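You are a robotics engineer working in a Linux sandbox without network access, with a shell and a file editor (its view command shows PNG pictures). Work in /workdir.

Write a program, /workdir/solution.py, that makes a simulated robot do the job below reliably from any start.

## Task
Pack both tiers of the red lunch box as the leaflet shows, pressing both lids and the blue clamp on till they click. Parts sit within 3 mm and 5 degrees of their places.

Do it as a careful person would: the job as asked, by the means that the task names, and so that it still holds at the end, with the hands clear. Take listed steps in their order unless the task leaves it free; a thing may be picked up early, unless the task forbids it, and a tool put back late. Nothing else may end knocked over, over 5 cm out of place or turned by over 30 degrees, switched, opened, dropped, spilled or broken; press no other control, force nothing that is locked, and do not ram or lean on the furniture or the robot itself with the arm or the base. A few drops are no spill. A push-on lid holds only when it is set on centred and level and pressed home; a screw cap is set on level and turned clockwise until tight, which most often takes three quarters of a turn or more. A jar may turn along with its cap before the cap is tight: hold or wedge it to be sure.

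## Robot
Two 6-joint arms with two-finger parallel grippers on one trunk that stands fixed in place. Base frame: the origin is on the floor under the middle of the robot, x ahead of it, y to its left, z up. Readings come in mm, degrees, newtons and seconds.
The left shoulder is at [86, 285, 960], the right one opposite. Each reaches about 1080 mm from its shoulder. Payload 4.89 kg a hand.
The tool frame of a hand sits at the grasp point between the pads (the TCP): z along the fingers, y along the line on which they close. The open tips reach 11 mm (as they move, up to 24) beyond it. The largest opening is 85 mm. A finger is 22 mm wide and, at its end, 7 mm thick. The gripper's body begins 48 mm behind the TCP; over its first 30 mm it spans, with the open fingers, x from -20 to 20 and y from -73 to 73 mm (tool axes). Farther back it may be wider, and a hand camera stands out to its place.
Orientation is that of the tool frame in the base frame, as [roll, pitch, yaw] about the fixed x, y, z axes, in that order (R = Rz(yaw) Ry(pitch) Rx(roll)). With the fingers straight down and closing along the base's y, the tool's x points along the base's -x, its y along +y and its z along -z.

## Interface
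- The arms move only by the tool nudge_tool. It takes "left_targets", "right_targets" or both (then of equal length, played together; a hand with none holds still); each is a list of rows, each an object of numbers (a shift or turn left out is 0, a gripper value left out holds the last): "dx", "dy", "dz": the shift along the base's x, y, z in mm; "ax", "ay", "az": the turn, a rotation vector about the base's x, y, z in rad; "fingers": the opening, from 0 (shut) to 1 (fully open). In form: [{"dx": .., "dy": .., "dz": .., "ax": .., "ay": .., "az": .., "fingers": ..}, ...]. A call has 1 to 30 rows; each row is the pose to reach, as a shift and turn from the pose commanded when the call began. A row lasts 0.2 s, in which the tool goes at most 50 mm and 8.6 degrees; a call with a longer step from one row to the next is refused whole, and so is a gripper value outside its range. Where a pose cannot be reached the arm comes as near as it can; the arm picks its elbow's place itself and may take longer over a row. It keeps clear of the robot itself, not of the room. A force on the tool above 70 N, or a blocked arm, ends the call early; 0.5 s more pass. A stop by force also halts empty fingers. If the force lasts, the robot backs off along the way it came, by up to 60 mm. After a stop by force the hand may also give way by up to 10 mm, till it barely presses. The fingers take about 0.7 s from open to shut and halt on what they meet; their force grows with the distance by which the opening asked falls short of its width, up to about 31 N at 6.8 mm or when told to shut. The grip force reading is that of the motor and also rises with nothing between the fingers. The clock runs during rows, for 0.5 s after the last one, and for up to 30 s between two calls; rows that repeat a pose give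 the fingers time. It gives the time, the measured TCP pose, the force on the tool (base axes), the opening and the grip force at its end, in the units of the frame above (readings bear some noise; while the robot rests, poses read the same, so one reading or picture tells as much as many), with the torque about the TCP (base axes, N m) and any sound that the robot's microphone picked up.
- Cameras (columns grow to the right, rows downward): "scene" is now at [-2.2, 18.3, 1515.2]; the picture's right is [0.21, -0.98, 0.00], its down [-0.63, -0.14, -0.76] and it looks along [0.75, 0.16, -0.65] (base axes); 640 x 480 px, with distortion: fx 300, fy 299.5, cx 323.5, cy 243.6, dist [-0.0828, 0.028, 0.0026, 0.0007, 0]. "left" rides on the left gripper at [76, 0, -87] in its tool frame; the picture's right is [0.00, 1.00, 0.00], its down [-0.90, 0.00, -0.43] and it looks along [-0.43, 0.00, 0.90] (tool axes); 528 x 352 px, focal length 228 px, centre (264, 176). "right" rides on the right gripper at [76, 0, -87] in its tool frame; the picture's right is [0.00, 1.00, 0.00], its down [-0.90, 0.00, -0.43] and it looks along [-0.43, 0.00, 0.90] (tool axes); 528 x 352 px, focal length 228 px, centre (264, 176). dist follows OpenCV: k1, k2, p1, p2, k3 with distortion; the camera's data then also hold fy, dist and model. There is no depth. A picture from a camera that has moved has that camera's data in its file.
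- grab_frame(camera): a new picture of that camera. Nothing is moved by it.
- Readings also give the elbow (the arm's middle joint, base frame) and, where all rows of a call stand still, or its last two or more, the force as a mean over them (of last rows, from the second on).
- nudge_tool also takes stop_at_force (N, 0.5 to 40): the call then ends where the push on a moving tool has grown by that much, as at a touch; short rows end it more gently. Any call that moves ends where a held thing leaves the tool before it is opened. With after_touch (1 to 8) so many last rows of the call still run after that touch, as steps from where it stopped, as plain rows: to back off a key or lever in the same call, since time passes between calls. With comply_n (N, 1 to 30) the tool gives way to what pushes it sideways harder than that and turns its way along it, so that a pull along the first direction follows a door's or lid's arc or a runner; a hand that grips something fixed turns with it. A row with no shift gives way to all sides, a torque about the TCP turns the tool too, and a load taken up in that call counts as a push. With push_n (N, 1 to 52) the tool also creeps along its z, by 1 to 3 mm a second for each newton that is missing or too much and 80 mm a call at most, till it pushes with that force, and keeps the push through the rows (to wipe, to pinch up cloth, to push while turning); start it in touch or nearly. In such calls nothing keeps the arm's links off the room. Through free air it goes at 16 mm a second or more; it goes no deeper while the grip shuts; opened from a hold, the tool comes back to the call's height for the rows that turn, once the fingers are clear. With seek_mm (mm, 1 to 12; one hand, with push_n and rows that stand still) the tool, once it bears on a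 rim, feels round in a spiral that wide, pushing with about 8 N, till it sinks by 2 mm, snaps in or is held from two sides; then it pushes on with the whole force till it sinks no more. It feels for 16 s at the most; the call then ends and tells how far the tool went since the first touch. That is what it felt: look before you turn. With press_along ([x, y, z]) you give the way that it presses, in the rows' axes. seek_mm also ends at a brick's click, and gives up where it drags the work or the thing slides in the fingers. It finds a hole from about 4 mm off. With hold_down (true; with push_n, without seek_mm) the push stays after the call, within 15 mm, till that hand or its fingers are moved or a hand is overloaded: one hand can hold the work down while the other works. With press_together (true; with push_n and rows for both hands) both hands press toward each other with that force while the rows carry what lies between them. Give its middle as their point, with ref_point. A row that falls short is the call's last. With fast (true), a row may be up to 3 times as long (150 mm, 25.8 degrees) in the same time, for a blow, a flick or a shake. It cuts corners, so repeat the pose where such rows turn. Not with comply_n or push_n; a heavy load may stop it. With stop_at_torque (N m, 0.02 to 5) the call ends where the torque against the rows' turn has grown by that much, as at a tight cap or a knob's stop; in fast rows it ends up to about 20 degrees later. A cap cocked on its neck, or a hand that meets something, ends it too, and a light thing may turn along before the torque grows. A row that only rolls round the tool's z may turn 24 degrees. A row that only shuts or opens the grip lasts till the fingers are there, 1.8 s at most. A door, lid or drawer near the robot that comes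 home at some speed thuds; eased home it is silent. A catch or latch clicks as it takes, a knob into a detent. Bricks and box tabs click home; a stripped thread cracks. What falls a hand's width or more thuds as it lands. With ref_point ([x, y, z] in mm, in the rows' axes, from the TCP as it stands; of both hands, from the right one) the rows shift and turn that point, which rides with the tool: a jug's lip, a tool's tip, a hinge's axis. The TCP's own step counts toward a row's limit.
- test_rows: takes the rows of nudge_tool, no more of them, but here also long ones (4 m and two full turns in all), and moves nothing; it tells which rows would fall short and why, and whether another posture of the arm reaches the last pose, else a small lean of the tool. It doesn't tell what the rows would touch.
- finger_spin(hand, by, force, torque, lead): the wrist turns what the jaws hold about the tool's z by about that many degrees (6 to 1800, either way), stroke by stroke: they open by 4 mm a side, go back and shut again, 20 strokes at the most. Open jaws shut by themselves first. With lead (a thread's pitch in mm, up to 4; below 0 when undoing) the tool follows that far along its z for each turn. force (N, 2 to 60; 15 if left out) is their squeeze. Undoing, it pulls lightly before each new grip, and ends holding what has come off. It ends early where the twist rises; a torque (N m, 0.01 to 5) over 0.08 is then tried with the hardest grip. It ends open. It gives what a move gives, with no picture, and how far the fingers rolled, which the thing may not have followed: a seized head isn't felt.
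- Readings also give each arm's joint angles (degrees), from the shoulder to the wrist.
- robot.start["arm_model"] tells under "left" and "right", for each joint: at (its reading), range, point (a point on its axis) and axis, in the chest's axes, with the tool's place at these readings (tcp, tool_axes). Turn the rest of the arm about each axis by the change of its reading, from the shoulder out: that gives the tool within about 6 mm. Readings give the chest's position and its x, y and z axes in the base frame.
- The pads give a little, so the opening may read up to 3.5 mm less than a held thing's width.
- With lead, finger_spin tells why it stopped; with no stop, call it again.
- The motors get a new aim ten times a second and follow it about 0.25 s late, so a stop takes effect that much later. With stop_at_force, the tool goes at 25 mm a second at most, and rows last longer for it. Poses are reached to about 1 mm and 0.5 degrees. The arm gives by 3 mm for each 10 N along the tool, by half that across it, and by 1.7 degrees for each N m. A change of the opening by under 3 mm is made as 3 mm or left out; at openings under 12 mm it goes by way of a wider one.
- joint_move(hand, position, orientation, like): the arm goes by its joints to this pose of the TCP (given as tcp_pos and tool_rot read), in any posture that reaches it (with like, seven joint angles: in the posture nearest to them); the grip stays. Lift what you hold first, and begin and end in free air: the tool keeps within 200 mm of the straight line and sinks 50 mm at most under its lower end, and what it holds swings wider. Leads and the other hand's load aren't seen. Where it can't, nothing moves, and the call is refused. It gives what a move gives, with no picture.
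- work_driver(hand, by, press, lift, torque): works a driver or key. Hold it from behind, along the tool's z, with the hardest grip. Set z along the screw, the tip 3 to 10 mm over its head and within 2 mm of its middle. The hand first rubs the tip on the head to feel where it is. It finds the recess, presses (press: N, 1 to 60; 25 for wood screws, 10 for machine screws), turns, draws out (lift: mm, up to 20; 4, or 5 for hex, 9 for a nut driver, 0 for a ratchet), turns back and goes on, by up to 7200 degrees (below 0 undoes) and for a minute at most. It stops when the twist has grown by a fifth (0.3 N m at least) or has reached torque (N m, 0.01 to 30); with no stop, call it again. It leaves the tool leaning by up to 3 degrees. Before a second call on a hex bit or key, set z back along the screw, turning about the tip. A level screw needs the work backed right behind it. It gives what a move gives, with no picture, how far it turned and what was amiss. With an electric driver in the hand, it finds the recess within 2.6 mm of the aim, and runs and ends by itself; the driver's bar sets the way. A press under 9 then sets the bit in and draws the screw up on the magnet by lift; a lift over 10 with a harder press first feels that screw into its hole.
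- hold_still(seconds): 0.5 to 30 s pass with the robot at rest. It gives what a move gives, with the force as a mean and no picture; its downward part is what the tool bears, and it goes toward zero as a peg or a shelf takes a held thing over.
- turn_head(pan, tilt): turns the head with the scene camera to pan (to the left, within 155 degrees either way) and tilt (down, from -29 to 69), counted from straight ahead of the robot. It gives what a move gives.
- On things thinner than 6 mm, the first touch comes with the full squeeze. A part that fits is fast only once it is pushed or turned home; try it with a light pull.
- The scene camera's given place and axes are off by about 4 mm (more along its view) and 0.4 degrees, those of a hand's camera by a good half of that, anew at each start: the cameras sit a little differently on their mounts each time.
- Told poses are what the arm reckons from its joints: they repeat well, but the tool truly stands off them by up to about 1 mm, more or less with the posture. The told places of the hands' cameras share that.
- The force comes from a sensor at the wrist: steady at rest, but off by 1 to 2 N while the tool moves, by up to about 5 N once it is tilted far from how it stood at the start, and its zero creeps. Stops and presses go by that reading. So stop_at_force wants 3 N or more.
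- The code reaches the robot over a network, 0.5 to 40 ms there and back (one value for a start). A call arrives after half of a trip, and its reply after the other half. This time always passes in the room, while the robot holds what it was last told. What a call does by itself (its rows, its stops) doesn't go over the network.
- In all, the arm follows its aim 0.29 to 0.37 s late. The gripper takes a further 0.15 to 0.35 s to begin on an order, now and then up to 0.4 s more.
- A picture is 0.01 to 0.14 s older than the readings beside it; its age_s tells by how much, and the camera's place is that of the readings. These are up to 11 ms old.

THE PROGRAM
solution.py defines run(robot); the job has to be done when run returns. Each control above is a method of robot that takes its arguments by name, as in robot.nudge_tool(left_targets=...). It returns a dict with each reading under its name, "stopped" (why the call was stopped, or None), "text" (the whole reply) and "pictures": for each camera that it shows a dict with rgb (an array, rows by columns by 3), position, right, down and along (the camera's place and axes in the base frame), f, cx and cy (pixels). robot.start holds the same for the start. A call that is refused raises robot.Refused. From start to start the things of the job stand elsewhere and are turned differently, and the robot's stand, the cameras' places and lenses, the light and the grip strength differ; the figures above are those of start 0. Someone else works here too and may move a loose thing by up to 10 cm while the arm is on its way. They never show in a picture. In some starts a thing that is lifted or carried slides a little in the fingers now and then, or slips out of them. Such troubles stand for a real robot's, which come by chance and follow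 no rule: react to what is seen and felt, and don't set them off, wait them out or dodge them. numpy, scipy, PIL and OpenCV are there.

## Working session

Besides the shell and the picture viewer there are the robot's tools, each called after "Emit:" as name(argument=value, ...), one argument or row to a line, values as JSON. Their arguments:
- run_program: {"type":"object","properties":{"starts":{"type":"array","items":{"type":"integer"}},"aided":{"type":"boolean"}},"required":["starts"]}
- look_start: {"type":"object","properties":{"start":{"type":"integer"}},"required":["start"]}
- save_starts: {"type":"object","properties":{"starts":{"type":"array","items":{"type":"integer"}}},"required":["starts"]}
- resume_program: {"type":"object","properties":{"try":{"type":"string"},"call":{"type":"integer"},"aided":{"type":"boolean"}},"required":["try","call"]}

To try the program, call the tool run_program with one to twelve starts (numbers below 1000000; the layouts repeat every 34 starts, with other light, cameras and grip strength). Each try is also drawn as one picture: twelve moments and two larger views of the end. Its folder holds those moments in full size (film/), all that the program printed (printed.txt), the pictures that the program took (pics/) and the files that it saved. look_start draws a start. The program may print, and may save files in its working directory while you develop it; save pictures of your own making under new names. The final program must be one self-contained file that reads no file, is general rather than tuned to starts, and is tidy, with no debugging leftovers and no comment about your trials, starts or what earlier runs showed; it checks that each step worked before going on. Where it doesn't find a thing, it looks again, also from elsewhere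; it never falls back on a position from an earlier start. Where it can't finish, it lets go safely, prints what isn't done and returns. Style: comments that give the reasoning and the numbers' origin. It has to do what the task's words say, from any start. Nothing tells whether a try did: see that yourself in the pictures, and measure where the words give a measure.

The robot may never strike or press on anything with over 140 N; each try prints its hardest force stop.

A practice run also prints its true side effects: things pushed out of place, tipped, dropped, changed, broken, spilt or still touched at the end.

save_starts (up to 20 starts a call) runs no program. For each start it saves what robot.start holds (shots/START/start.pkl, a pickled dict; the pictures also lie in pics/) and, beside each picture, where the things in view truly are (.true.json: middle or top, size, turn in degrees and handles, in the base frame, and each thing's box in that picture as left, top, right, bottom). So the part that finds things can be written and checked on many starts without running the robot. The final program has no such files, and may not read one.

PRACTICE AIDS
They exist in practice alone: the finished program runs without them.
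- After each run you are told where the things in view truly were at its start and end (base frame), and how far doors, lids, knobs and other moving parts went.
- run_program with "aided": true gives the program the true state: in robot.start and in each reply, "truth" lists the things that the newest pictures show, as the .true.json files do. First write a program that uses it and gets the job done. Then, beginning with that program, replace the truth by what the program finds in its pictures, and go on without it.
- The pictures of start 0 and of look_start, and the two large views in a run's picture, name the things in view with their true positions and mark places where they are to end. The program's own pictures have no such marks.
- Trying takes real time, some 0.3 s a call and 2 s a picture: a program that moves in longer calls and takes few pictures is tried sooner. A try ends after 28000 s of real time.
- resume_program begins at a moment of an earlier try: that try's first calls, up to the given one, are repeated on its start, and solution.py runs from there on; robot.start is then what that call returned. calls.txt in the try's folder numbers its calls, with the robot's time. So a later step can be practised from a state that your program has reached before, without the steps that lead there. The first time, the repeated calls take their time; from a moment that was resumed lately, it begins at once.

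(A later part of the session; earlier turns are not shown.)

```bash
cd /workdir/runs && head -42 012_start38/printed.txt | cut -c1-170; echo; grep -h -E "feel|seated|stock|divider" 012_start3[467]/printed.txt | cut -c1-250; echo; grep -E "took|!|let go|Trying" 012_start34/printed.txt | cut -c1-150
```

```text
[55 118s] stock boa0.47 lea0.45 lun0.67 red0.83 upp0.65 whi0.79 cla0.61 div0.63 sal0.71 ste0.79 ome0.82 ome0.79 toa0.78 toa0.73 ric0.76 ric0.75 ric0.62 tom0.59 tom0.58 sa
[60 128s]   locate divider r15 True at [643.3 265.5 748.5] s0.65 moved 0.6 err [ 0.3 -0.5  1.5] yaw 0.3 tilt 1/0 
[60 128s] MOVE divider left -> place c0.0 g0.0 w2 lean 1>0 tilt 1>0
[67 141s]   took: opening 2.8 grip 38.4 F [-0.2  0.7 -0.6]
[69 144s]   in hand s0.12 shift [0. 0. 0.] turn [0. 0. 0.] opening 2.8 err [0.6 0.  5.5] yaw 0.5 tilt 0/1
Trying again: the divider does not sit in the hand as it should.
[71 150s]   let go at bottom 5.7 F [0.4 0.7 1. ] opening 2.8>18.0
[78 163s]   locate divider r15 True at [660.8 387.7 747.9] s0.69 moved 4.9 err [ 0.8 -0.3  0.9] yaw -0.1 tilt 1/0 
[78 163s] MOVE divider left -> place c0.0 g0.0 w2 lean 1>0 tilt 1>0
[85 176s]   took: opening 2.8 grip 38.3 F [ 0.1  0.7 -0.3]
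[87 180s]   in hand s0.11 shift [0. 0. 0.] turn [0. 0. 0.] opening 2.8 err [ 0.4 -0.2  1.2] yaw 0.1 tilt 0/0
Trying again: the divider does not sit in the hand as it should.
[89 186s]   let go at bottom 1.3 F [0.  0.8 3.1] opening 2.8>18.0
[96 199s]   locate divider r15 True at [660.8 388.5 747. ] s0.63 moved 1.4 err [0.8 0.5 0. ] yaw 0.0 tilt 0/0 
[96 199s] MOVE divider left -> place c0.0 g0.0 w2 lean 0>0 tilt 0>0
[103 212s]   took: opening 2.8 grip 38.6 F [-0.1  0.6 -0.5]
[105 215s]   in hand s0.10 shift [0. 0. 0.] turn [0. 0. 0.] opening 2.8 err [ 1.4 -0.7  1. ] yaw -0.4 tilt 0/0
Trying again: the divider does not sit in the hand as it should.
[107 222s]   let go at bottom 0.2 F [-0.6  0.5  1.5] opening 2.8>18.0
[114 235s]   locate divider r15 True at [659.5 387.5 747. ] s0.67 moved 0.5 err [ 1.5 -0.5  0. ] yaw -0.5 tilt 0/0 
[114 235s] MOVE divider left -> place c0.0 g0.0 w2 lean 0>0 tilt 0>0
[121 248s]   took: opening 2.8 grip 38.4 F [0.  0.2 0.1]
[122 249s]    ! None stopped in row 4 (left hand): the held thing left the tool; the commanded pose is now the measured one
Trying again: the left arm was stopped in row 4 (left hand): the held thing left the tool; the commanded pose is now the measured one.
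[124 253s]   let go at bottom 17.6 F [0.5 0.8 0.8] opening 0.0>18.0
[131 265s]   locate divider r15 True at [660.6 387.6 747. ] s0.66 moved 17.6 err [ 1.6 -0.4  0. ] yaw 0.2 tilt 0/0 
[131 265s] MOVE divider left -> place c0.0 g0.0 w2 lean 0>0 tilt 0>0
[138 278s]   took: opening 2.8 grip 38.3 F [-0.1  0.9  0.2]
[140 282s]   in hand s0.10 shift [0. 0. 0.] turn [0. 0. 0.] opening 2.8 err [ 2.  -0.  -0.3] yaw 0.5 tilt 0/0
Trying again: the divider does not sit in the hand as it should.
[142 288s]   let go at bottom 0.8 F [-0.3  0.8  0.7] opening 2.8>18.0
[149 301s]   locate divider r15 True at [659.4 388.3 747. ] s0.64 moved 1.2 err [1.4 0.3 0. ] yaw -0.1 tilt 0/0 
[149 301s] MOVE divider left -> place c0.0 g0.0 w2 lean 0>0 tilt 0>0
[156 314s]   took: opening 2.8 grip 38.6 F [-0.1  0.9 -0.4]
[158 317s]   in hand s0.10 shift [0. 0. 0.] turn [0. 0. 0.] opening 2.8 err [ 1.1 -0.4  0. ] yaw 0.4 tilt 0/0
Trying again: the divider does not sit in the hand as it should.
[160 324s]   let go at bottom -0.2 F [0.  0.7 0.7] opening 2.8>18.0
[167 337s]   locate divider r15 True at [659.6 387.7 748. ] s0.67 moved 1.1 err [ 0.6 -0.3  1. ] yaw -0.2 tilt 1/0 
[167 337s] MOVE divider left -> place c0.0 g0.0 w2 lean 1>0 tilt 1>0
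[174 350s]   took: opening 2.8 grip 38.5 F [-0.6  0.7 -0.2]
[176 353s]   in hand s0.10 shift [0. 0. 0.] turn [0. 0. 0.] opening 2.8 err [ 1.2 -0.3  1.4] yaw 0.5 tilt 0/0
Trying again: the divider does not sit in the hand as it should.

[56 119s] stock boa0.48 lea0.52 lun0.72 red0.81 upp0.67 whi0.82 cla0.60 div0.62 sal0.78 ste0.66 ome0.83 ome0.76 toa0.79 toa0.66 ric0.80 ric0.79 ric0.74 tom0.61 tom0.61 sau0.77 sau0.76 bro0.70 bro0.69 bias [np.float64(-1.04), np.float64(0.16)] [array(
[61 130s]   locate divider r15 True at [580. 205. 747.] s0.67 moved 1.2 err [1. 1. 0.] yaw 0.1 tilt 0/0 
[61 130s] MOVE divider left -> place c0.0 g0.0 w2 lean 0>0 tilt 0>0
[74 155s]   feel above 41.5 F [0.6 0.2 0.9]>[-0.6  0.5  4. ] T [-5.  6.  1.]>[-14.  -2.   0.] -> [-0.6  0.   0. ]
[78 160s]   feel above 41.7 F [-0.5  0.   0.6]>[0.8 0.5 3.9] T [-5. -9. -1.]>[-17.  -6.   3.] -> [-0.6  0.   0. ]
[82 170s]   seated at [-1.3  0.3  1.8] F [-0.5 -0.4  1.5]
[89 184s]   locate divider r15 True at [730.3 226.9 751. ] s0.55 moved 2.2 err [ 0.3 -0.1 -0. ] yaw 0.1 tilt 0/0 
[89 184s]   check divider ok [-0.5 -0.1 -0. ] turn 0.4 TRUE [-1.  -0.7 -0. ] tilt 0
[55 118s] stock boa0.52 lea0.48 lun0.80 red0.79 upp0.71 whi0.64 cla0.61 div0.67 sal0.75 ste0.81 ome0.81 ome0.69 toa0.70 toa0.68 ric0.78 ric0.69 ric0.66 tom0.58 tom0.51 sau0.74 sau0.73 bro0.55 bro0.54 bias [np.float64(0.06), np.float64(-0.14)] [array(
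[61 132s]   locate divider r15 True at [678.4 361.4 747. ] s0.70 moved 0.6 err [ 0.4 -0.6  0. ] yaw 0.1 tilt 0/0 
[61 132s] MOVE divider left -> place c0.0 g0.0 w2 lean 0>0 tilt 0>0
[73 156s]   feel above 31.2 F [0.2 0.3 0.5]>[-1.4  0.6  4.3] T [-4. -4.  2.]>[ -5. -13.   3.] -> [0.  0.6 0. ]
[77 161s]   feel above 31.4 F [0.2 0.2 0.6]>[-0.9  0.7  3.2] T [-3. -1.  2.]>[ -9. -14.   2.] -> [-0.  -0.6 -0. ]
[81 166s]   feel above 30.9 F [0.2 0.6 0.1]>[-1.4  0.8  5. ] T [-8.  2.  0.]>[-10. -20.   0.] -> [0.  1.2 0. ]
[85 170s]   feel above 32.8 F [0.5 0.4 0.3]>[0.1 0.2 4. ] T [-9.  6.  0.]>[ 1. 24.  0.] -> [-0.  -1.2  0. ]
[89 175s]   feel above 31.6 F [0.1 0.1 0.5]>[-0.8  0.4  3.5] T [-1.  1.  2.]>[-2. -8.  1.] -> [-0.   1.8 -0. ]
[93 180s]   feel above 33.1 F [0.2 0.  0.8]>[-0.2  0.   4.5] T [-1.  3.  1.]>[ 3. 22.  1.] -> [-0.  -1.8 -0. ]
[97 189s]   seated at [0.1 0.1 0.7] F [0.2 0.2 0.9]
[104 204s]   locate divider r15 True at [772.2 166.1 751. ] s0.63 moved 0.9 err [ 1.2  0.1 -0. ] yaw 0.2 tilt 0/0 
[104 204s]   check divider ok [ 0.1  0.3 -0. ] turn 0.8 TRUE [ 0.2 -0.7 -0. ] tilt 0
[55 118s] stock boa0.40 lea0.42 lun0.76 red0.86 upp0.69 whi0.81 cla0.62 div0.71 sal0.72 ste0.67 ome0.79 ome0.74 toa0.74 toa0.62 ric0.77 ric0.77 ric0.74 tom0.61 tom0.57 sau0.80 sau0.77 bro0.73 bro0.72 bias [np.float64(-0.24), np.float64(1.56)] [array(
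[84 174s]   locate divider r15 True at [704.8  67.1 747. ] s0.68 moved 0.9 err [-0.2  0.1  0. ] yaw -0.3 tilt 0/0 
[84 174s] MOVE divider left -> place c0.0 g0.0 w2 lean 0>0 tilt 0>0
[96 196s]   feel above 33.8 F [0.2 0.1 0.6]>[ 0.5 -0.1  3.9] T [-2.  7.  1.]>[ 1. 16.  1.] -> [ 0.   0.6 -0. ]
[100 201s]   feel above 31.4 F [-0.6  0.3  1.2]>[-1.5  0.2  4.9] T [ -3. -11.   2.]>[  5. -22.   2.] -> [-0.  -0.6 -0. ]
[104 209s]   seated at [-0.2 -0.2  1.9] F [-0.1 -0.2  1.1]
[111 224s]   locate divider r15 True at [803.2 -32.  751.2] s0.56 moved 1.8 err [-0.8  0.   0.2] yaw 0.2 tilt 0/0 
[111 224s]   check divider ok [-0.1 -0.8  0.2] turn 0.5 TRUE [ 0. -0. -0.] tilt 0

[68 143s]   took: opening 2.7 grip 25.5 F [-0.5 -0.2 -0.5]
[82 170s]   let go at bottom 5.4 F [-0.5 -0.4  1.5] opening 2.7>18.0
[104 216s]   took: opening 45.2 grip 2.8 F [ 0.6 -0.1 -1. ]
[108 225s]   let go at bottom 3.6 F [-0.5  0.2  1.8] opening 45.6>62.0
[136 284s]   took: opening 45.2 grip 3.2 F [ 0.8  0.8 -0.6]
[140 295s]   let go at bottom 6.5 F [ 0.7  0.4 -1.4] opening 45.2>62.0
[165 347s]   took: opening 45.2 grip 3.1 F [ 0.3  0.1 -0.2]
[170 358s]   let go at bottom 12.7 F [0.5 0.3 2.9] opening 45.2>68.0
[185 385s]    ! None stopped in row 4 (right hand): the held thing left the tool; the commanded pose is now the measured one
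[186 386s]   took: opening 45.9 grip 2.5 F [0.1 0.5 0.2]
[191 400s]   let go at bottom 13.3 F [0.5 0.4 1.8] opening 45.9>68.0
[209 439s]   took: opening 45.6 grip 3.1 F [ 1.   1.  -0.3]
[213 447s]   let go at bottom 13.3 F [-1.   0.4  4.6] opening 45.9>68.0
[231 484s]    ! None stopped in row 4 (left hand): the held thing left the tool; the commanded pose is now the measured one
[232 485s]   took: opening 45.6 grip 0.8 F [ 1.2  0.9 -0.1]
[236 494s]   let go at bottom 3.8 F [0.2 0.8 0. ] opening 45.9>62.0
[255 534s]    ! None stopped in row 3 (left hand): the held thing left the tool; the commanded pose is now the measured one
Trying again: the left arm was stopped in row 3 (left hand): the held thing left the tool; the commanded pose is now the measured one.
[257 540s]   let go at bottom 2.0 F [ 0.1  0.9 -0.5] opening 45.2>68.0
[273 572s]    ! None stopped in row 4 (left hand): the held thing left the tool; the commanded pose is now the measured one
[274 574s]   took: opening 45.2 grip 1.2 F [ 0.3  0.7 -0.8]
[278 582s]   let go at bottom 3.8 F [-0.6  1.   1.8] opening 45.2>62.0
[297 624s]   took: opening 44.9 grip 1.5 F [ 1.   1.1 -0.5]
[301 632s]   let go at bottom -1.2 F [-0.2  0.1 -0.1] opening 44.9>68.0
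[317 660s]   took: opening 45.2 grip 1.1 F [-0.1  0.7 -0.5]
[321 671s]   let go at bottom 4.1 F [0.4 0.  1.6] opening 45.2>62.0
[340 711s]   took: opening 43.9 grip 2.0 F [-0.5  1.3  0. ]
[344 718s]   let go at bottom 0.3 F [ 0.3 -0.1  3.1] opening 43.9>68.0
[360 752s]    ! None stopped in row 4 (left hand): the held thing left the tool; the commanded pose is now the measured one
[361 753s]   took: opening 45.6 grip 0.0 F [ 0.6  0.1 -0.3]
[365 763s]   let go at bottom 3.7 F [-0.5  0.4  1.3] opening 43.5>62.0
```

```bash
cd /workdir; wc -l src/*.py dev/hooks.py; cat src/a_geometry.py src/b_shapes.py
```

```text
   159 src/a_geometry.py
   157 src/b_shapes.py
   332 src/c_vision.py
   384 src/d_table.py
   273 src/e_arm.py
   194 src/f_plan.py
   427 src/g_job.py
   166 dev/hooks.py
  2092 total
"""Pack the two-tier lunch box as its leaflet shows.

The hand cameras survey the table and a 3-D model of every part is fitted to the
edges in their pictures.  Each part is then looked at closely, gripped, measured
again in the hand, set into its place and measured there.  A part that lies on its
side, or that no single arm can take to its place, is first set down upright on a
free spot.  Lengths are in mm, angles in degrees, forces in N; a pose is a 4 x 4
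matrix in the base frame.
"""
import collections
import copy
import functools
import itertools

import cv2
import numpy as np
from scipy import ndimage
from scipy.spatial import ConvexHull, cKDTree
from scipy.spatial.transform import Rotation

X, Y, Z = np.eye(3)


class Trouble(Exception):
    """Something that keeps the job from being finished."""


class Mishap(Exception):
    """Something that spoils one move; a fresh look and another try may mend it."""


# ------------------------------------------------------------------ geometry

def pose(place=(0, 0, 0), axes=np.eye(3)):
    matrix = np.eye(4)
    matrix[:3, :3], matrix[:3, 3] = axes, place
    return matrix


def turn(vector):
    """Rotation matrix of a rotation vector in degrees."""
    return cv2.Rodrigues(np.radians(np.asarray(vector, float)))[0]


def turn_vector(axes):
    return Rotation.from_matrix(axes).as_rotvec(degrees=True)


def inverse(matrix):
    return pose(-matrix[:3, :3].T @ matrix[:3, 3], matrix[:3, :3].T)


def moved(matrix, points):
    return points @ matrix[:3, :3].T + matrix[:3, 3]


def shifted(matrix, shift):
    return pose(matrix[:3, 3] + shift, matrix[:3, :3])


def unit(vector):
    return vector / np.maximum(np.linalg.norm(vector, axis=-1, keepdims=True), 1e-9)


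def length(vector):
    return float(np.linalg.norm(vector))


def angle(a, b):
    return float(np.degrees(np.arccos(np.clip(a @ b, -1, 1))))


def heading(vector):
    return float(np.degrees(np.arctan2(vector[1], vector[0])))


def turn_onto(a, b):
    """The shortest rotation that takes direction a to direction b."""
    axis = np.cross(a, b)
    if length(axis) < 1e-6:
        axis = np.cross(a, X if abs(a[0]) < 0.9 else Y)
    return turn(unit(axis) * angle(a, b))


def block(xs, ys, zs):
    return np.array(list(itertools.product(xs, ys, zs)), float)


def rounded(long, wide, radius, z, steps=4, x=0):
    """The corners of a level rectangle with rounded corners, anticlockwise."""
    points = []
    for k, (sx, sy) in enumerate(((1, 1), (-1, 1), (-1, -1), (1, -1))):
        for a in np.radians(np.linspace(90 * k, 90 * k + 90, steps)):
            points.append((x + sx * (long / 2 - radius) + radius * np.cos(a),
                           sy * (wide / 2 - radius) + radius * np.sin(a), z))
    return np.array(points)


def slab(long, wide, radius, low, high, x=0):
    return np.vstack([rounded(long, wide, radius, z, x=x) for z in (low, high)])


def lathed(profile, steps=20):
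    """Points of a body of revolution about z; the profile lists (radius, z)."""
    around = np.linspace(0, 2 * np.pi, steps, endpoint=False)
    return np.array([(r * np.cos(a), r * np.sin(a), z) for r, z in profile for a in around])


def wall(thick, low, high):
    """The 172 x 104 wall of a box part, as convex pieces."""
    rings = [rounded(172 - 2 * t, 104 - 2 * t, 12 - t, z, 3) for t in (0, thick) for z in (low, high)]
    return [np.array([ring[k] for ring in rings for k in (i - 1, i)]) for i in range(12)]


def edge_rows(a, b, normal, other, inner, spacing):
    """Samples of the edge a-b: place, direction, the two faces' normals, and
    whether it also shows when both faces are in view."""
    count = max(1, round(length(b - a) / spacing))
    places = a + np.outer((np.arange(count) + 0.5) / count, b - a)
    return np.hstack([places, np.tile(np.r_[unit(b - a), normal, other, inner], (count, 1))])


def hull_edges(points, spacing):
    hull = ConvexHull(points)
    rows = []
    for i, (face, neighbours) in enumerate(zip(hull.simplices, hull.neighbors)):
        for k, j in enumerate(neighbours):
            normal, other = hull.equations[[i, j], :3]
            bend = angle(normal, other)
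            if j > i and bend > 1:
                rows.append(edge_rows(*points[np.delete(face, k)], normal, other, bend > 70, spacing))
    return np.vstack(rows)


def loop_edges(loop, spacing, facing=None):
    """Samples of a line drawn on a surface that faces one way, or else outward."""
    rows = []
    for a, b in zip(loop, np.roll(loop, 1, 0)):
        normal = unit((a + b) / 2 - loop.mean(0)) if facing is None else facing
        rows.append(edge_rows(a, b, normal, normal, True, spacing))
    return np.vstack(rows)


def skin(points, spacing):
    """Points all over the hull of these points, each with its normal."""
    hull = ConvexHull(points)
    rows = []
    for face, plane in zip(hull.simplices, hull.equations):
        corners = points[face]
        n = int(np.linalg.norm(corners - np.roll(corners, 1, 0), axis=1).max() / spacing) + 1
        i, j = np.triu_indices(n + 1)
        places = np.c_[i, j - i, n - j] @ corners / n
        rows.append(np.hstack([places, np.tile(plane[:3], (len(places), 1))]))
    rows = np.vstack(rows)
    return rows[np.unique(np.floor(rows[:, :3] / spacing + 0.37), axis=0, return_index=True)[1]]


def hull_planes(points):
    return np.unique(ConvexHull(points).equations.round(3), axis=0)


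# -------------------------------------------------------------------- shapes

class Shape:
    """A rigid part: convex solids, and the edges that a camera can see of them.

    The solids are given standing on z = 0 with their length along x; the part's own
    frame sits in their middle.  `outline` replaces the solids where their edges
    would not be the visible ones, and `lines` adds loops as (points, facing).
    """

    def __init__(self, name, colour, solids, outline=None, lines=(), form='flat'):
        self.name, self.colour, self.form = name, colour, form
        corners = np.vstack(solids)
        self.half = np.ptp(corners, axis=0) / 2
        middle = Z * self.half[2]
        self.radius = np.linalg.norm(corners - middle, axis=1).max()
        self.corners = (corners - middle)[ConvexHull(corners).vertices]
        self.outline = [points - middle for points in outline or solids]
        self.planes = [hull_planes(points - middle) for points in solids]
        spacing = float(np.clip(self.radius / 20, 1.5, 6))
        self.edges = np.vstack([hull_edges(points, spacing) for points in self.outline]
                               + [loop_edges(loop - middle, spacing, facing) for loop, facing in lines])
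        self.skin = np.vstack([skin(points - middle, 2 if self.radius < 150 else 5) for points in solids])
        self.sparse = self.skin[np.random.default_rng(0).permutation(len(self.skin))[:150]]


def lying(points, height):
    """Lays a body that was built along z down along x, its axis at this height."""
    return points[:, ::-1] + Z * height


def cushion(size, radius):
    """A block with all edges rounded."""
    fan = unit(np.array([v for v in itertools.product((0, 1), repeat=3) if any(v)], float))
    octant = np.array(size) / 2 - radius + radius * fan
    return np.vstack([octant * signs for signs in block(*[(-1, 1)] * 3)]) + Z * size[2] / 2


def ball(radius, height):
    return lathed([(radius * np.cos(a), height / 2 * (1 + np.sin(a)))
                   for a in np.radians(np.linspace(-82, 82, 11))])


def cup(name, colour):
    return Shape(name, colour, [lathed([(18.3, 0), (22.4, 27)], 24)], form='round')


# Sizes as measured with the hand cameras and by touch.
BOX = Shape('lunch box', 'red',
            wall(3, 0, 46) + [slab(166, 98, 9, 0, 4)]
            + [block((x - 2, x + 2), (52 * s, 55.5 * s), (10, 40)) for x in (-17, 17) for s in (-1, 1)],
            outline=[np.vstack([slab(172, 104, 12, 1.7, 46), rounded(169, 101, 10.5, 0)])],
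            lines=[(rounded(166, 98, 9, 46), Z)])
DIVIDER = Shape('divider', 'green',
                [block((-46.5, 46.5), (-1, 1), (0, 34))]
                + [block((46.5 * s, 48.5 * s), (-7, 7), (0, 34)) for s in (-1, 1)])
INNER_LID = Shape('white lid', 'white',
                  wall(6.5, 7, 21) + [slab(165, 97, 8.5, 0, 2.5), block((-30, 30), (-3, 3), (2.5, 15))],
                  outline=[slab(172, 104, 12, 7, 21)], lines=[(rounded(159, 91, 5.5, 21), Z)])
TIER = Shape('upper tier', 'black', wall(3, 7, 46) + [slab(158, 90, 5, 0, 9.5)],
             outline=[slab(172, 104, 12, 7, 46)])
LID = Shape('red lid', 'red',
            [slab(172, 104, 12, 7, 9.7), slab(165, 97, 8.5, 0, 7)]
            + [slab(52, 26, 8, 9.7, 21.5, x) for x in (-42.5, 42.5)],
            outline=[slab(172, 104, 12, 7, 9.7)])
CLAMP = Shape('clamp', 'blue',
              [block((-55.5, 55.5), (-14, 14), (92.5, 95)), block((-25, 25), (-4, 4), (95, 115))]
              + [block((53 * s, 55.5 * s), (-14, 14), (0, 92.5)) for s in (-1, 1)])
ROLL = Shape('rice roll', 'rice',
             [lying(np.vstack([slab(29.6, 31.8, 10, -21.2, 21.2), slab(22, 24, 7, -26, 26)]), 14.8)],
             lines=[(lying(rounded(29.6, 31.8, 10, x), 14.8), None) for x in (-9, 9)], form='long')
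TOAST = Shape('toast finger', 'toast', [block((-26, 26), (-11.4, 11.4), (0, 19.4))], form='long')
OMELETTE = Shape('omelette slice', 'yellow', [cushion((40.3, 20.3, 24.2), 5)], form='long')
SAUSAGE = Shape('sausage', 'sausage',
                [lying(lathed([(r, s * x) for r, x in ((8.8, 14.2), (7.6, 18), (4.8, 20.9), (1.5, 22))
                               for s in (-1, 1)], 16), 8.8)], form='long')
SALAD, STEW = cup('salad cup', 'salad'), cup('stew cup', 'orange')
TOMATO = Shape('tomato', 'tomato', [ball(11.9, 22)], form='round')
BROCCOLI = Shape('broccoli', 'green', [ball(11.9, 24.4)], form='round')
BOARD = Shape('board', 'wood', [slab(320, 310, 15, 0, 12)], outline=[slab(320, 310, 15, 11.8, 12)])
# An A3 sheet that leans back by 30 degrees, toward +y.
LEAFLET = Shape('leaflet', 'white',
                [block((-210, 210), (0, 1), (-148.5, 148.5)) @ turn(X * 30) + Z * 129])

# Ranges of hue, saturation and brightness, in a picture that is balanced on the
# grey table and scaled so that the table's brightness is 1.
COLOURS = {
    'table': ((-60, 300), (0, 0.13), (0.5, 1.35)),
    'white': ((-60, 300), (0, 0.2), (1.17, 9)),
    'black': ((-60, 300), (0, 0.45), (0, 0.42)),
    'red': ((-12, 10), (0.45, 1), (0.2, 9)),
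    'tomato': ((-8, 10), (0.5, 1), (0.5, 9)),
    'sausage': ((7.5, 19), (0.35, 0.78), (0.45, 9)),
    'orange': ((10, 31), (0.55, 1), (0.3, 9)),
    'wood': ((27, 44), (0.2, 0.62), (0.4, 9)),
    'yellow': ((38, 52), (0.56, 1), (0.5, 9)),
    'green': ((70, 160), (0.22, 1), (0.12, 9)),
    'blue': ((205, 245), (0.28, 1), (0.12, 9)),
}
# Colours that may be taken for one another.
LOOK_ALIKES = ({'red', 'tomato', 'sausage', 'orange'}, {'orange', 'toast', 'yellow', 'salad'},
               {'green', 'salad'}, {'white', 'black', 'rice'}, {'rice', 'salad'})


class Thing:
    """One thing on the table: a shape and where it is believed to be."""

    def __init__(self, shape, place):
        self.shape, self.pose = shape, place
        self.score = 0.0     # how well the pictures bear the pose out, 0 to 1
        self.packed = shape is BOX      # whether it goes along with the box

    @property
    def middle(self):
        return self.pose[:3, 3]

    @property
    def tilt(self):
        return angle(self.pose[:3, 2], Z)

    def corners(self):
        return moved(self.pose, self.shape.corners)

    def cloud(self):
        return moved(self.pose, self.shape.skin[:, :3])

    def covers(self, points, margin=0):
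        """Which points lie over its rectangular footprint."""
        local = moved(inverse(self.pose), points)
        return (np.abs(local[..., :2]) < self.shape.half[:2] + margin).all(-1)


# ------------------------------------------------------------------- gripper

def tip_reach(opening):
    """How far the tips reach beyond the TCP: they swing on links of 57.5 mm."""
    return np.sqrt(57.5 ** 2 - (opening / 2 - 5.7) ** 2) - 33


def hand_blocks(opening):
    """The hand as blocks (x0, x1, y0, y1, z0, z1) in the tool frame, mirrored in y.
    The outline was measured from the other hand's camera."""
    gap, tip = opening / 2, tip_reach(opening)
    return np.array([
        (-11, 11, gap, gap + 7, tip - 38, tip),                   # pad
        (-7.5, 7.5, gap + 7, gap + 13.5, tip - 38, tip - 6.5),    # its backing
        (-15, 15, gap, gap + 15.5, tip - 47, tip - 38),           # knuckle
        (-14, 14, gap, gap + 24, tip - 47, tip - 42),
        (-18, 18, gap, gap + 35, tip - 62, tip - 45),             # outer link
        (-20, 20, 0, max(gap + 42, 66), -105, tip - 60),
        (-20, 20, 0, 40, -105, -48),                              # palm
        (-39, 39, 0, 42, -200, -98),                              # body
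        (-58, -30, 0, 18, -130, -83),                             # housing
        (30, 94, 0, 16, -130, -78),                               # camera on its stalk
        (-62, 62, 0, 62, -305, -180)])                            # wrist
```

```bash
cd /workdir; cat src/c_vision.py
```

```text
# -------------------------------------------------------------------- vision

class Camera:
    """What is learned about one hand camera during the job."""

    # How far the told mount may be off: turn (degrees), shift (mm), zoom (%).
    DOUBT = np.array([0.3, 0.3, 0.3, 2.5, 2.5, 4, 0.3])

    def __init__(self, picture, tool):
        axes = np.array([picture[key] for key in ('right', 'down', 'along')], float).T
        self.mount = inverse(tool) @ pose(picture['position'], axes)
        self.size = np.array(picture['rgb'].shape[1::-1])
        self.focal, self.centre = picture['f'], np.array([picture['cx'], picture['cy']]) - 0.5
        self.error = np.zeros(7)
        self.balance = np.ones(3, np.float32)


class View:
    """One picture, with the fingers masked out.  The camera's place is worked out from
    the tool's, so that what it measures shares the small errors of its own arm."""

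    def __init__(self, rgb, camera, tool, opening):
        self.rgb, self.camera, self.tool = rgb, camera, tool
        self.size, self.centre = camera.size, camera.centre
        self.maps = {}
        self.update()
        self.free = self.finger_mask(opening)

    def update(self):
        """Takes over the camera's present calibration."""
        told, error = self.tool @ self.camera.mount, self.camera.error
        self.axes = turn(error[:3]) @ told[:3, :3].T
        self.eye = moved(told, error[3:6])
        self.focal = self.camera.focal * (1 + error[6] / 100)

    def project(self, points):
        local = (points - self.eye) @ self.axes.T
        return local[..., :2] / np.maximum(local[..., 2:], 1) * self.focal + self.centre

    def paint(self, canvas, points, value):
        if ((points - self.eye) @ self.axes[2]).max() > 1:
            pixels = np.clip(self.project(points), -3e4, 3e4).round().astype(np.int32)
            cv2.fillConvexPoly(canvas, cv2.convexHull(pixels), value)

    def finger_mask(self, opening):
        fingers = np.zeros(self.size[::-1], np.uint8)
        for x0, x1, y0, y1, z0, z1 in hand_blocks(opening)[:7]:
            for side in (-1, 1):
                self.paint(fingers, moved(self.tool, block((x0, x1), (side * y0, side * y1), (z0, z1))), 1)
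        # The border also covers the mount's error of a few mm.
        free = 1 - cv2.dilate(fingers, np.ones((11, 11)))
        free[:2] = free[-2:] = free[:, :2] = free[:, -2:] = 0
        return free

    def ignoring(self, thing):
        """A copy in which a part in the hand is masked out too."""
        cover, other = np.zeros_like(self.free), copy.copy(self)
        for points in thing.shape.outline:
            self.paint(cover, moved(thing.pose, points), 1)
        other.free = self.free * (1 - cv2.dilate(cover, disc(15)))
        self.level = other.level        # a white part must not pass for the table
        return other

    def read(self, image, pixels):
        """The image's values at these pixels, 0 outside it."""
        flat = pixels.reshape(-1, 2).astype(np.float32)
        padded = np.vstack([flat, np.zeros((-len(flat) % 512 or 512, 2), np.float32)])
        values = cv2.remap(image, padded.reshape(-1, 512, 2), None, cv2.INTER_LINEAR)
        return values.reshape(len(padded), -1)[:len(flat)].reshape(pixels.shape[:-1] + image.shape[2:])

    def greys(self):
        """Places and colours of the roughly neutral pixels where the table may be."""
        pixels = self.project(block(np.arange(580, 1000, 5), np.arange(-560, 680, 5), [TABLE]))
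        pixels = pixels[self.read(self.free, pixels) > 0]
        colours = self.read(self.rgb, pixels).astype(float)
        grey = (np.ptp(colours, axis=1) < 0.22 * colours.max(1)) & (colours.mean(1) > 60)
        return pixels[grey], colours[grey]

    def level(self):
        """The table's brightness, as a smooth function over the picture: the exposure
        changes from picture to picture, and the lamps light the table unevenly."""
        def terms(pixels):
            u, v = np.moveaxis((pixels - self.centre) / self.centre, -1, 0)
            return np.stack([np.ones_like(u), u, v, u * u, u * v, v * v], -1)

        pixels, colours = self.greys()
        usual = 125.0
        known, brightness = terms(pixels), np.log(colours.mean(1) / usual)
        model = np.r_[np.median(np.r_[brightness, np.zeros(40)]), np.zeros(5)]
        for scale in (0.2, 0.1, 0.1, 0.07):
            weighted = known.T / (1 + ((brightness - known @ model) / scale) ** 2) ** 2
            model = np.linalg.solve(weighted @ known + 12 * np.eye(6), weighted @ brightness)
        everywhere = terms(np.indices(self.size).T) @ model
        return usual * np.exp(np.clip(everywhere, -0.45, 0.4)).astype(np.float32)[..., None]

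    def balanced(self):
        return self.rgb / (self.camera.balance * self.level)

    def contrast(self):
        """Brightness, red-green and yellow-blue.  Brightness counts less, since
        shadows have edges too; the root evens out dark and bright regions."""
        r, g, b = np.sqrt(self.balanced() + 0.1).transpose(2, 0, 1) * 260
        return np.dstack([(r + g + b) / 4.5, r - g, (r + g) / 2 - b])

    def colour(self, name):
        """How much each pixel looks like this colour, 0 to 255."""
        if name not in self.maps:
            self.maps[name] = (255 * cv2.GaussianBlur(self.classify(name).astype(np.float32), (0, 0), 0.8)
                               ).astype(np.uint8)
        return self.maps[name]

    def classify(self, name):
        smooth = cv2.GaussianBlur(self.balanced(), (0, 0), 0.7)
        hue, saturation, value = cv2.split(cv2.cvtColor(smooth, cv2.COLOR_RGB2HSV))
        hue = (hue + 60) % 360 - 60

        def within(colour):
            return np.logical_and.reduce([(low <= channel) & (channel <= high) for channel, (low, high)
                                          in zip((hue, saturation, value), COLOURS[colour])])

        def closed(mask, size):
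            return cv2.morphologyEx(mask.astype(np.uint8), cv2.MORPH_CLOSE, disc(size))

        if name in COLOURS:
            return within(name)
        if name == 'rice':
            return closed(within('white') | within('black'), 5)
        if name == 'salad':
            return closed(within('green'), 21)
        # Toast has the board's colour, but a redder crust with pale seeds on it.
        blue = smooth[..., 2]
        seeds = within('wood') & (blue - cv2.morphologyEx(blue, cv2.MORPH_OPEN, disc(7)) > 0.09)
        crust = (26 < hue) & (hue < 33.8) & (saturation > 0.47) & (saturation < 0.75) & (value > 0.8)
        crust = closed(seeds | crust, 7)
        return crust if name == 'crust' else np.maximum(crust, within('wood'))


def disc(size):
    return cv2.getStructuringElement(cv2.MORPH_ELLIPSE, (size, size))


def hidden(points, eye, things):
    """Which of the points some thing hides from the eye."""
    result = np.zeros(len(points), bool)
    if not len(points):
        return result
    points = points + 3 * unit(eye - points)     # what a thing rests on does not hide it
    middle = points.mean(0)
    spread = np.linalg.norm(points - middle, axis=1).max()
    for thing in things:
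        along = np.clip((thing.middle - eye) @ (middle - eye) / length(middle - eye) ** 2, 0, 1)
        if length(eye + along * (middle - eye) - thing.middle) > thing.shape.radius + spread:
            continue
        local = inverse(thing.pose)
        planes = np.vstack(thing.shape.planes)
        starts = np.cumsum([0] + [len(p) for p in thing.shape.planes[:-1]])
        # The solids are shrunk a little so that they do not hide their own surface.
        at_eye = planes[:, :3] @ moved(local, eye) + planes[:, 3] + 0.4
        at_point = moved(local, points) @ planes[:, :3].T + planes[:, 3] + 0.4
        slope = at_eye - at_point
        crossing = at_eye / np.where(np.abs(slope) < 1e-9, 1e-9, slope)
        enter = np.maximum.reduceat(np.where(slope >= 0, crossing, 0), starts, axis=1)
        leave = np.minimum.reduceat(np.where(slope < 0, crossing, 1), starts, axis=1)
        result |= (enter < leave).any(1)
    return result


def seen_edges(thing, view, others):
    """The thing's edge samples that show in the view: places, pixels, the edges'
    normals in the picture (outward on the outline), spacing, and which are outline."""
    edges, axes = thing.shape.edges, thing.pose[:3, :3]
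    sight = unit(moved(inverse(thing.pose), view.eye) - edges[:, :3])
    facing = np.stack([(sight * edges[:, k:k + 3]).sum(1) for k in (6, 9)])
    outline = facing[0] * facing[1] < 0
    keep = outline | ((facing.min(0) > 0.15) & (edges[:, 12] > 0))
    edges, outline = edges[keep], outline[keep]
    points = moved(thing.pose, edges[:, :3])
    pixels = view.project(points)
    keep = view.read(view.free, pixels) > 0
    keep[keep] = ~hidden(points[keep], view.eye, others + [thing] * (len(thing.shape.planes) > 1))
    edges, outline, points, pixels = edges[keep], outline[keep], points[keep], pixels[keep]
    along = view.project(points + edges[:, 3:6] @ axes.T) - pixels
    normals = unit(along)[:, ::-1] * (1, -1)
    outward = view.project(points + (edges[:, 6:9] + edges[:, 9:12]) @ axes.T) - pixels
    normals *= np.where((normals * outward).sum(1) < 0, -1, 1)[:, None]
    return points, pixels, normals, np.linalg.norm(along, axis=1), outline


def match_edges(view, colour, pixels, normals, outline, reach):
    """For each sample, how far along its normal the picture's edge is, and how clear."""
    step = 0.5 if reach < 4 else 1.0
    offsets = np.arange(-reach - 1, reach + 1.01, step)
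    across = pixels[:, None] + offsets[:, None] * normals[:, None]
    aside = (normals[:, ::-1] * (1, -1))[:, None]
    profile = view.read(view.contrast, np.stack([across - aside, across, across + aside])).mean(0)
    strength = np.linalg.norm(profile[:, 2:] - profile[:, :-2], axis=2) / (2 * step)
    if reach > 2:
        # From afar, the right edge is the one where the thing's colour ends.
        mask = view.read(view.colour(colour), across) / 255
        strength = np.minimum(strength, 15 + strength / 4)
        strength += 50 * np.maximum(mask[:, :-2] - mask[:, 2:], 0) * outline[:, None] / (2 * step)
    offsets = offsets[1:-1]
    peak = (strength[:, 1:-1] >= strength[:, :-2]) & (strength[:, 1:-1] >= strength[:, 2:])
    best = np.argmax((strength * np.exp(-(offsets / reach) ** 2))[:, 1:-1] * peak, axis=1)
    rows = np.arange(len(pixels))
    before, at, after = (strength[rows, best + k] for k in range(3))
    found = peak[rows, best]
    refined = offsets[best + 1] + found * step * (before - after) / np.minimum(2 * (before - 2 * at + after), -1e-6)
    return refined, found * np.clip((at - 2) / 8, 0, 1)


def leeway(shift, twist, axes=np.eye(3)):
    """Information matrix of a pose that may be off by so many mm and degrees along
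    and about the axes."""
    matrix = np.zeros((6, 6))
    for k, doubt in ((0, shift), (3, twist)):
        matrix[k:k + 3, k:k + 3] = axes @ np.diag(np.ones(3) / np.square(doubt)) @ axes.T
    return matrix


LOOSE = leeway(20, 20)
RESTING = leeway((30, 30, 0.03), (0.02, 0.02, 30))


def fit(things, views, priors, others=(), reaches=(7, 5, 3, 2, 1.5), camera=None):
    """Moves the things until their edges lie on those in the views, searching ever
    more narrowly (reaches, in pixels).  Each prior holds a thing near where it was.
    If the views' camera is given, its errors are found along with the poses."""
    starts = [thing.pose for thing in things]
    size = 6 * len(things) + 7
    lens = np.arange(size - 7, size)
    for reach in reaches:
        information, pull, groups = np.zeros((size, size)), np.zeros(size), []
        for i, (thing, start, prior) in enumerate(zip(things, starts, priors)):
            own = np.arange(6 * i, 6 * i + 6)
            information[np.ix_(own, own)] = prior + LOOSE
            pull[own] = prior @ np.r_[start[:3, 3] - thing.middle, turn_vector(start[:3, :3] @ thing.pose[:3, :3].T)]
            rest = [other for other in (*others, *things) if other is not thing]
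            for view in views:
                points, pixels, normals, spacing, outline = seen_edges(thing, view, rest)
                if len(points) < 6:
                    continue
                miss, clear = match_edges(view, thing.shape.colour, pixels, normals, outline, reach)
                local = (points - view.eye) @ view.axes.T
                gain = np.c_[normals, -(normals * local[:, :2]).sum(1) / local[:, 2]] * view.focal / local[:, 2:]
                world = gain @ view.axes
                slopes, columns = [world, np.radians(np.cross(points - thing.middle, world))], own
                if camera:
                    slopes += [np.radians(np.cross(local, gain)), -gain,
                               (normals * (pixels - view.centre)).sum(1, keepdims=True) / 100]
                    columns = np.r_[own, lens]
                groups.append((columns, np.hstack(slopes), miss, clear * np.minimum(spacing, 1.5)))
        information[lens, lens] = Camera.DOUBT ** -2.0
        pull[lens] = -camera.error * Camera.DOUBT ** -2.0 if camera else 0
        change = np.zeros(size)
        for scale in (reach / 2, reach / 3, reach / 4):
            matrix, vector = information.copy(), pull.copy()
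            for columns, slopes, miss, weight in groups:
                robust = weight / (1 + ((miss - slopes @ change[columns]) / scale) ** 2) / max(scale, 1) ** 2
                matrix[np.ix_(columns, columns)] += slopes.T @ (slopes * robust[:, None])
                vector[columns] += slopes.T @ (miss * robust)
            change = np.linalg.solve(matrix, vector)
        for i, thing in enumerate(things):
            step = change[6 * i:6 * i + 6]
            thing.pose = pose(thing.middle + step[:3], turn(step[3:]) @ thing.pose[:3, :3])
        if camera:
            camera.error = camera.error + change[lens]
            for view in views:
                view.update()


def seen_skin(thing, view, others, samples):
    """The skin samples' pixels, and which of them face the view and are not hidden."""
    points = moved(thing.pose, samples[:, :3])
    pixels = view.project(points)
    facing = (unit(view.eye - points) * (samples[:, 3:] @ thing.pose[:3, :3].T)).sum(1)
    keep = (facing > 0.3) & (view.read(view.free, pixels) > 0)
    keep[keep] = ~hidden(points[keep], view.eye, list(others) + [thing] * (len(thing.shape.planes) > 1))
    return pixels, keep


def in_view(thing, views, others):
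    """Whether enough of the thing should show in one of the views to judge it by."""
    facing = [max((unit(view.eye - thing.middle) @ thing.pose[:3, :3] @ thing.shape.sparse[:, 3:].T > 0.3).sum(), 1)
              for view in views]
    return any(length(view.eye - thing.middle) < 400
               and seen_skin(thing, view, others, thing.shape.sparse)[1].sum() > 0.5 * count
               for view, count in zip(views, facing))


def support(thing, views, others):
    """How well the views bear out the thing's pose, 0 to 1: the share of its edges
    that are there, times a factor for its colour."""
    edges, colours, count = 0.0, [np.zeros(1)], 5.0
    for view in views:
        points, pixels, normals, spacing, outline = seen_edges(thing, view, list(others))
        if len(points) >= 6:
            miss, clear = match_edges(view, thing.shape.colour, pixels, normals, outline, 2)
            edges += (np.sqrt(clear) / (1 + (miss / 0.8) ** 2)) @ spacing
            count += spacing.sum()
            pixels, seen = seen_skin(thing, view, others, thing.shape.sparse)
            colours.append(view.read(view.colour(thing.shape.colour), pixels[seen]) / 255)
    return edges / count * min(1.0, 0.2 + 1.4 * np.concatenate(colours).mean())


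def seeds(thing, views, others):
    """How much the upper face of a roll or toast looks strewn with sesame, which is black
    on the rolls and white on the toast.  A face that is not seen gets 1: more than
    a bare one, less than a strewn one."""
    roll = thing.shape is ROLL
    xs = np.r_[-19:-11:0.8, 12:20:0.8] if roll else np.arange(-21, 21.1, 0.8)
    points = moved(thing.pose, block(xs, np.arange(-6.4, 6.5, 0.8), thing.shape.half[2:]))
    total, weight = 0.05, 0.05
    for view in views:
        facing = unit(view.eye - thing.middle) @ thing.pose[:3, 2]
        pixels = view.project(points)
        seen = (view.read(view.free, pixels) > 0) & ~hidden(points, view.eye, others)
        if facing > 0.25 and seen.any():
            scale = view.focal / length(view.eye - thing.middle)
            blue = view.rgb[..., 2].astype(np.float32)
            specks = cv2.morphologyEx(blue, cv2.MORPH_BLACKHAT if roll else cv2.MORPH_TOPHAT, disc(int(4 * scale + 2) | 1))
            contrast = np.percentile(view.read(specks, pixels[seen]), 90) / np.median(view.read(view.rgb[..., 0], pixels[seen]))
            share = (facing * scale) ** 2 * seen.mean()
            total, weight = total + share * contrast / SEED_CONTRAST[roll], weight + share
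    return total / weight


SEED_CONTRAST = (0.1, 0.15)
```

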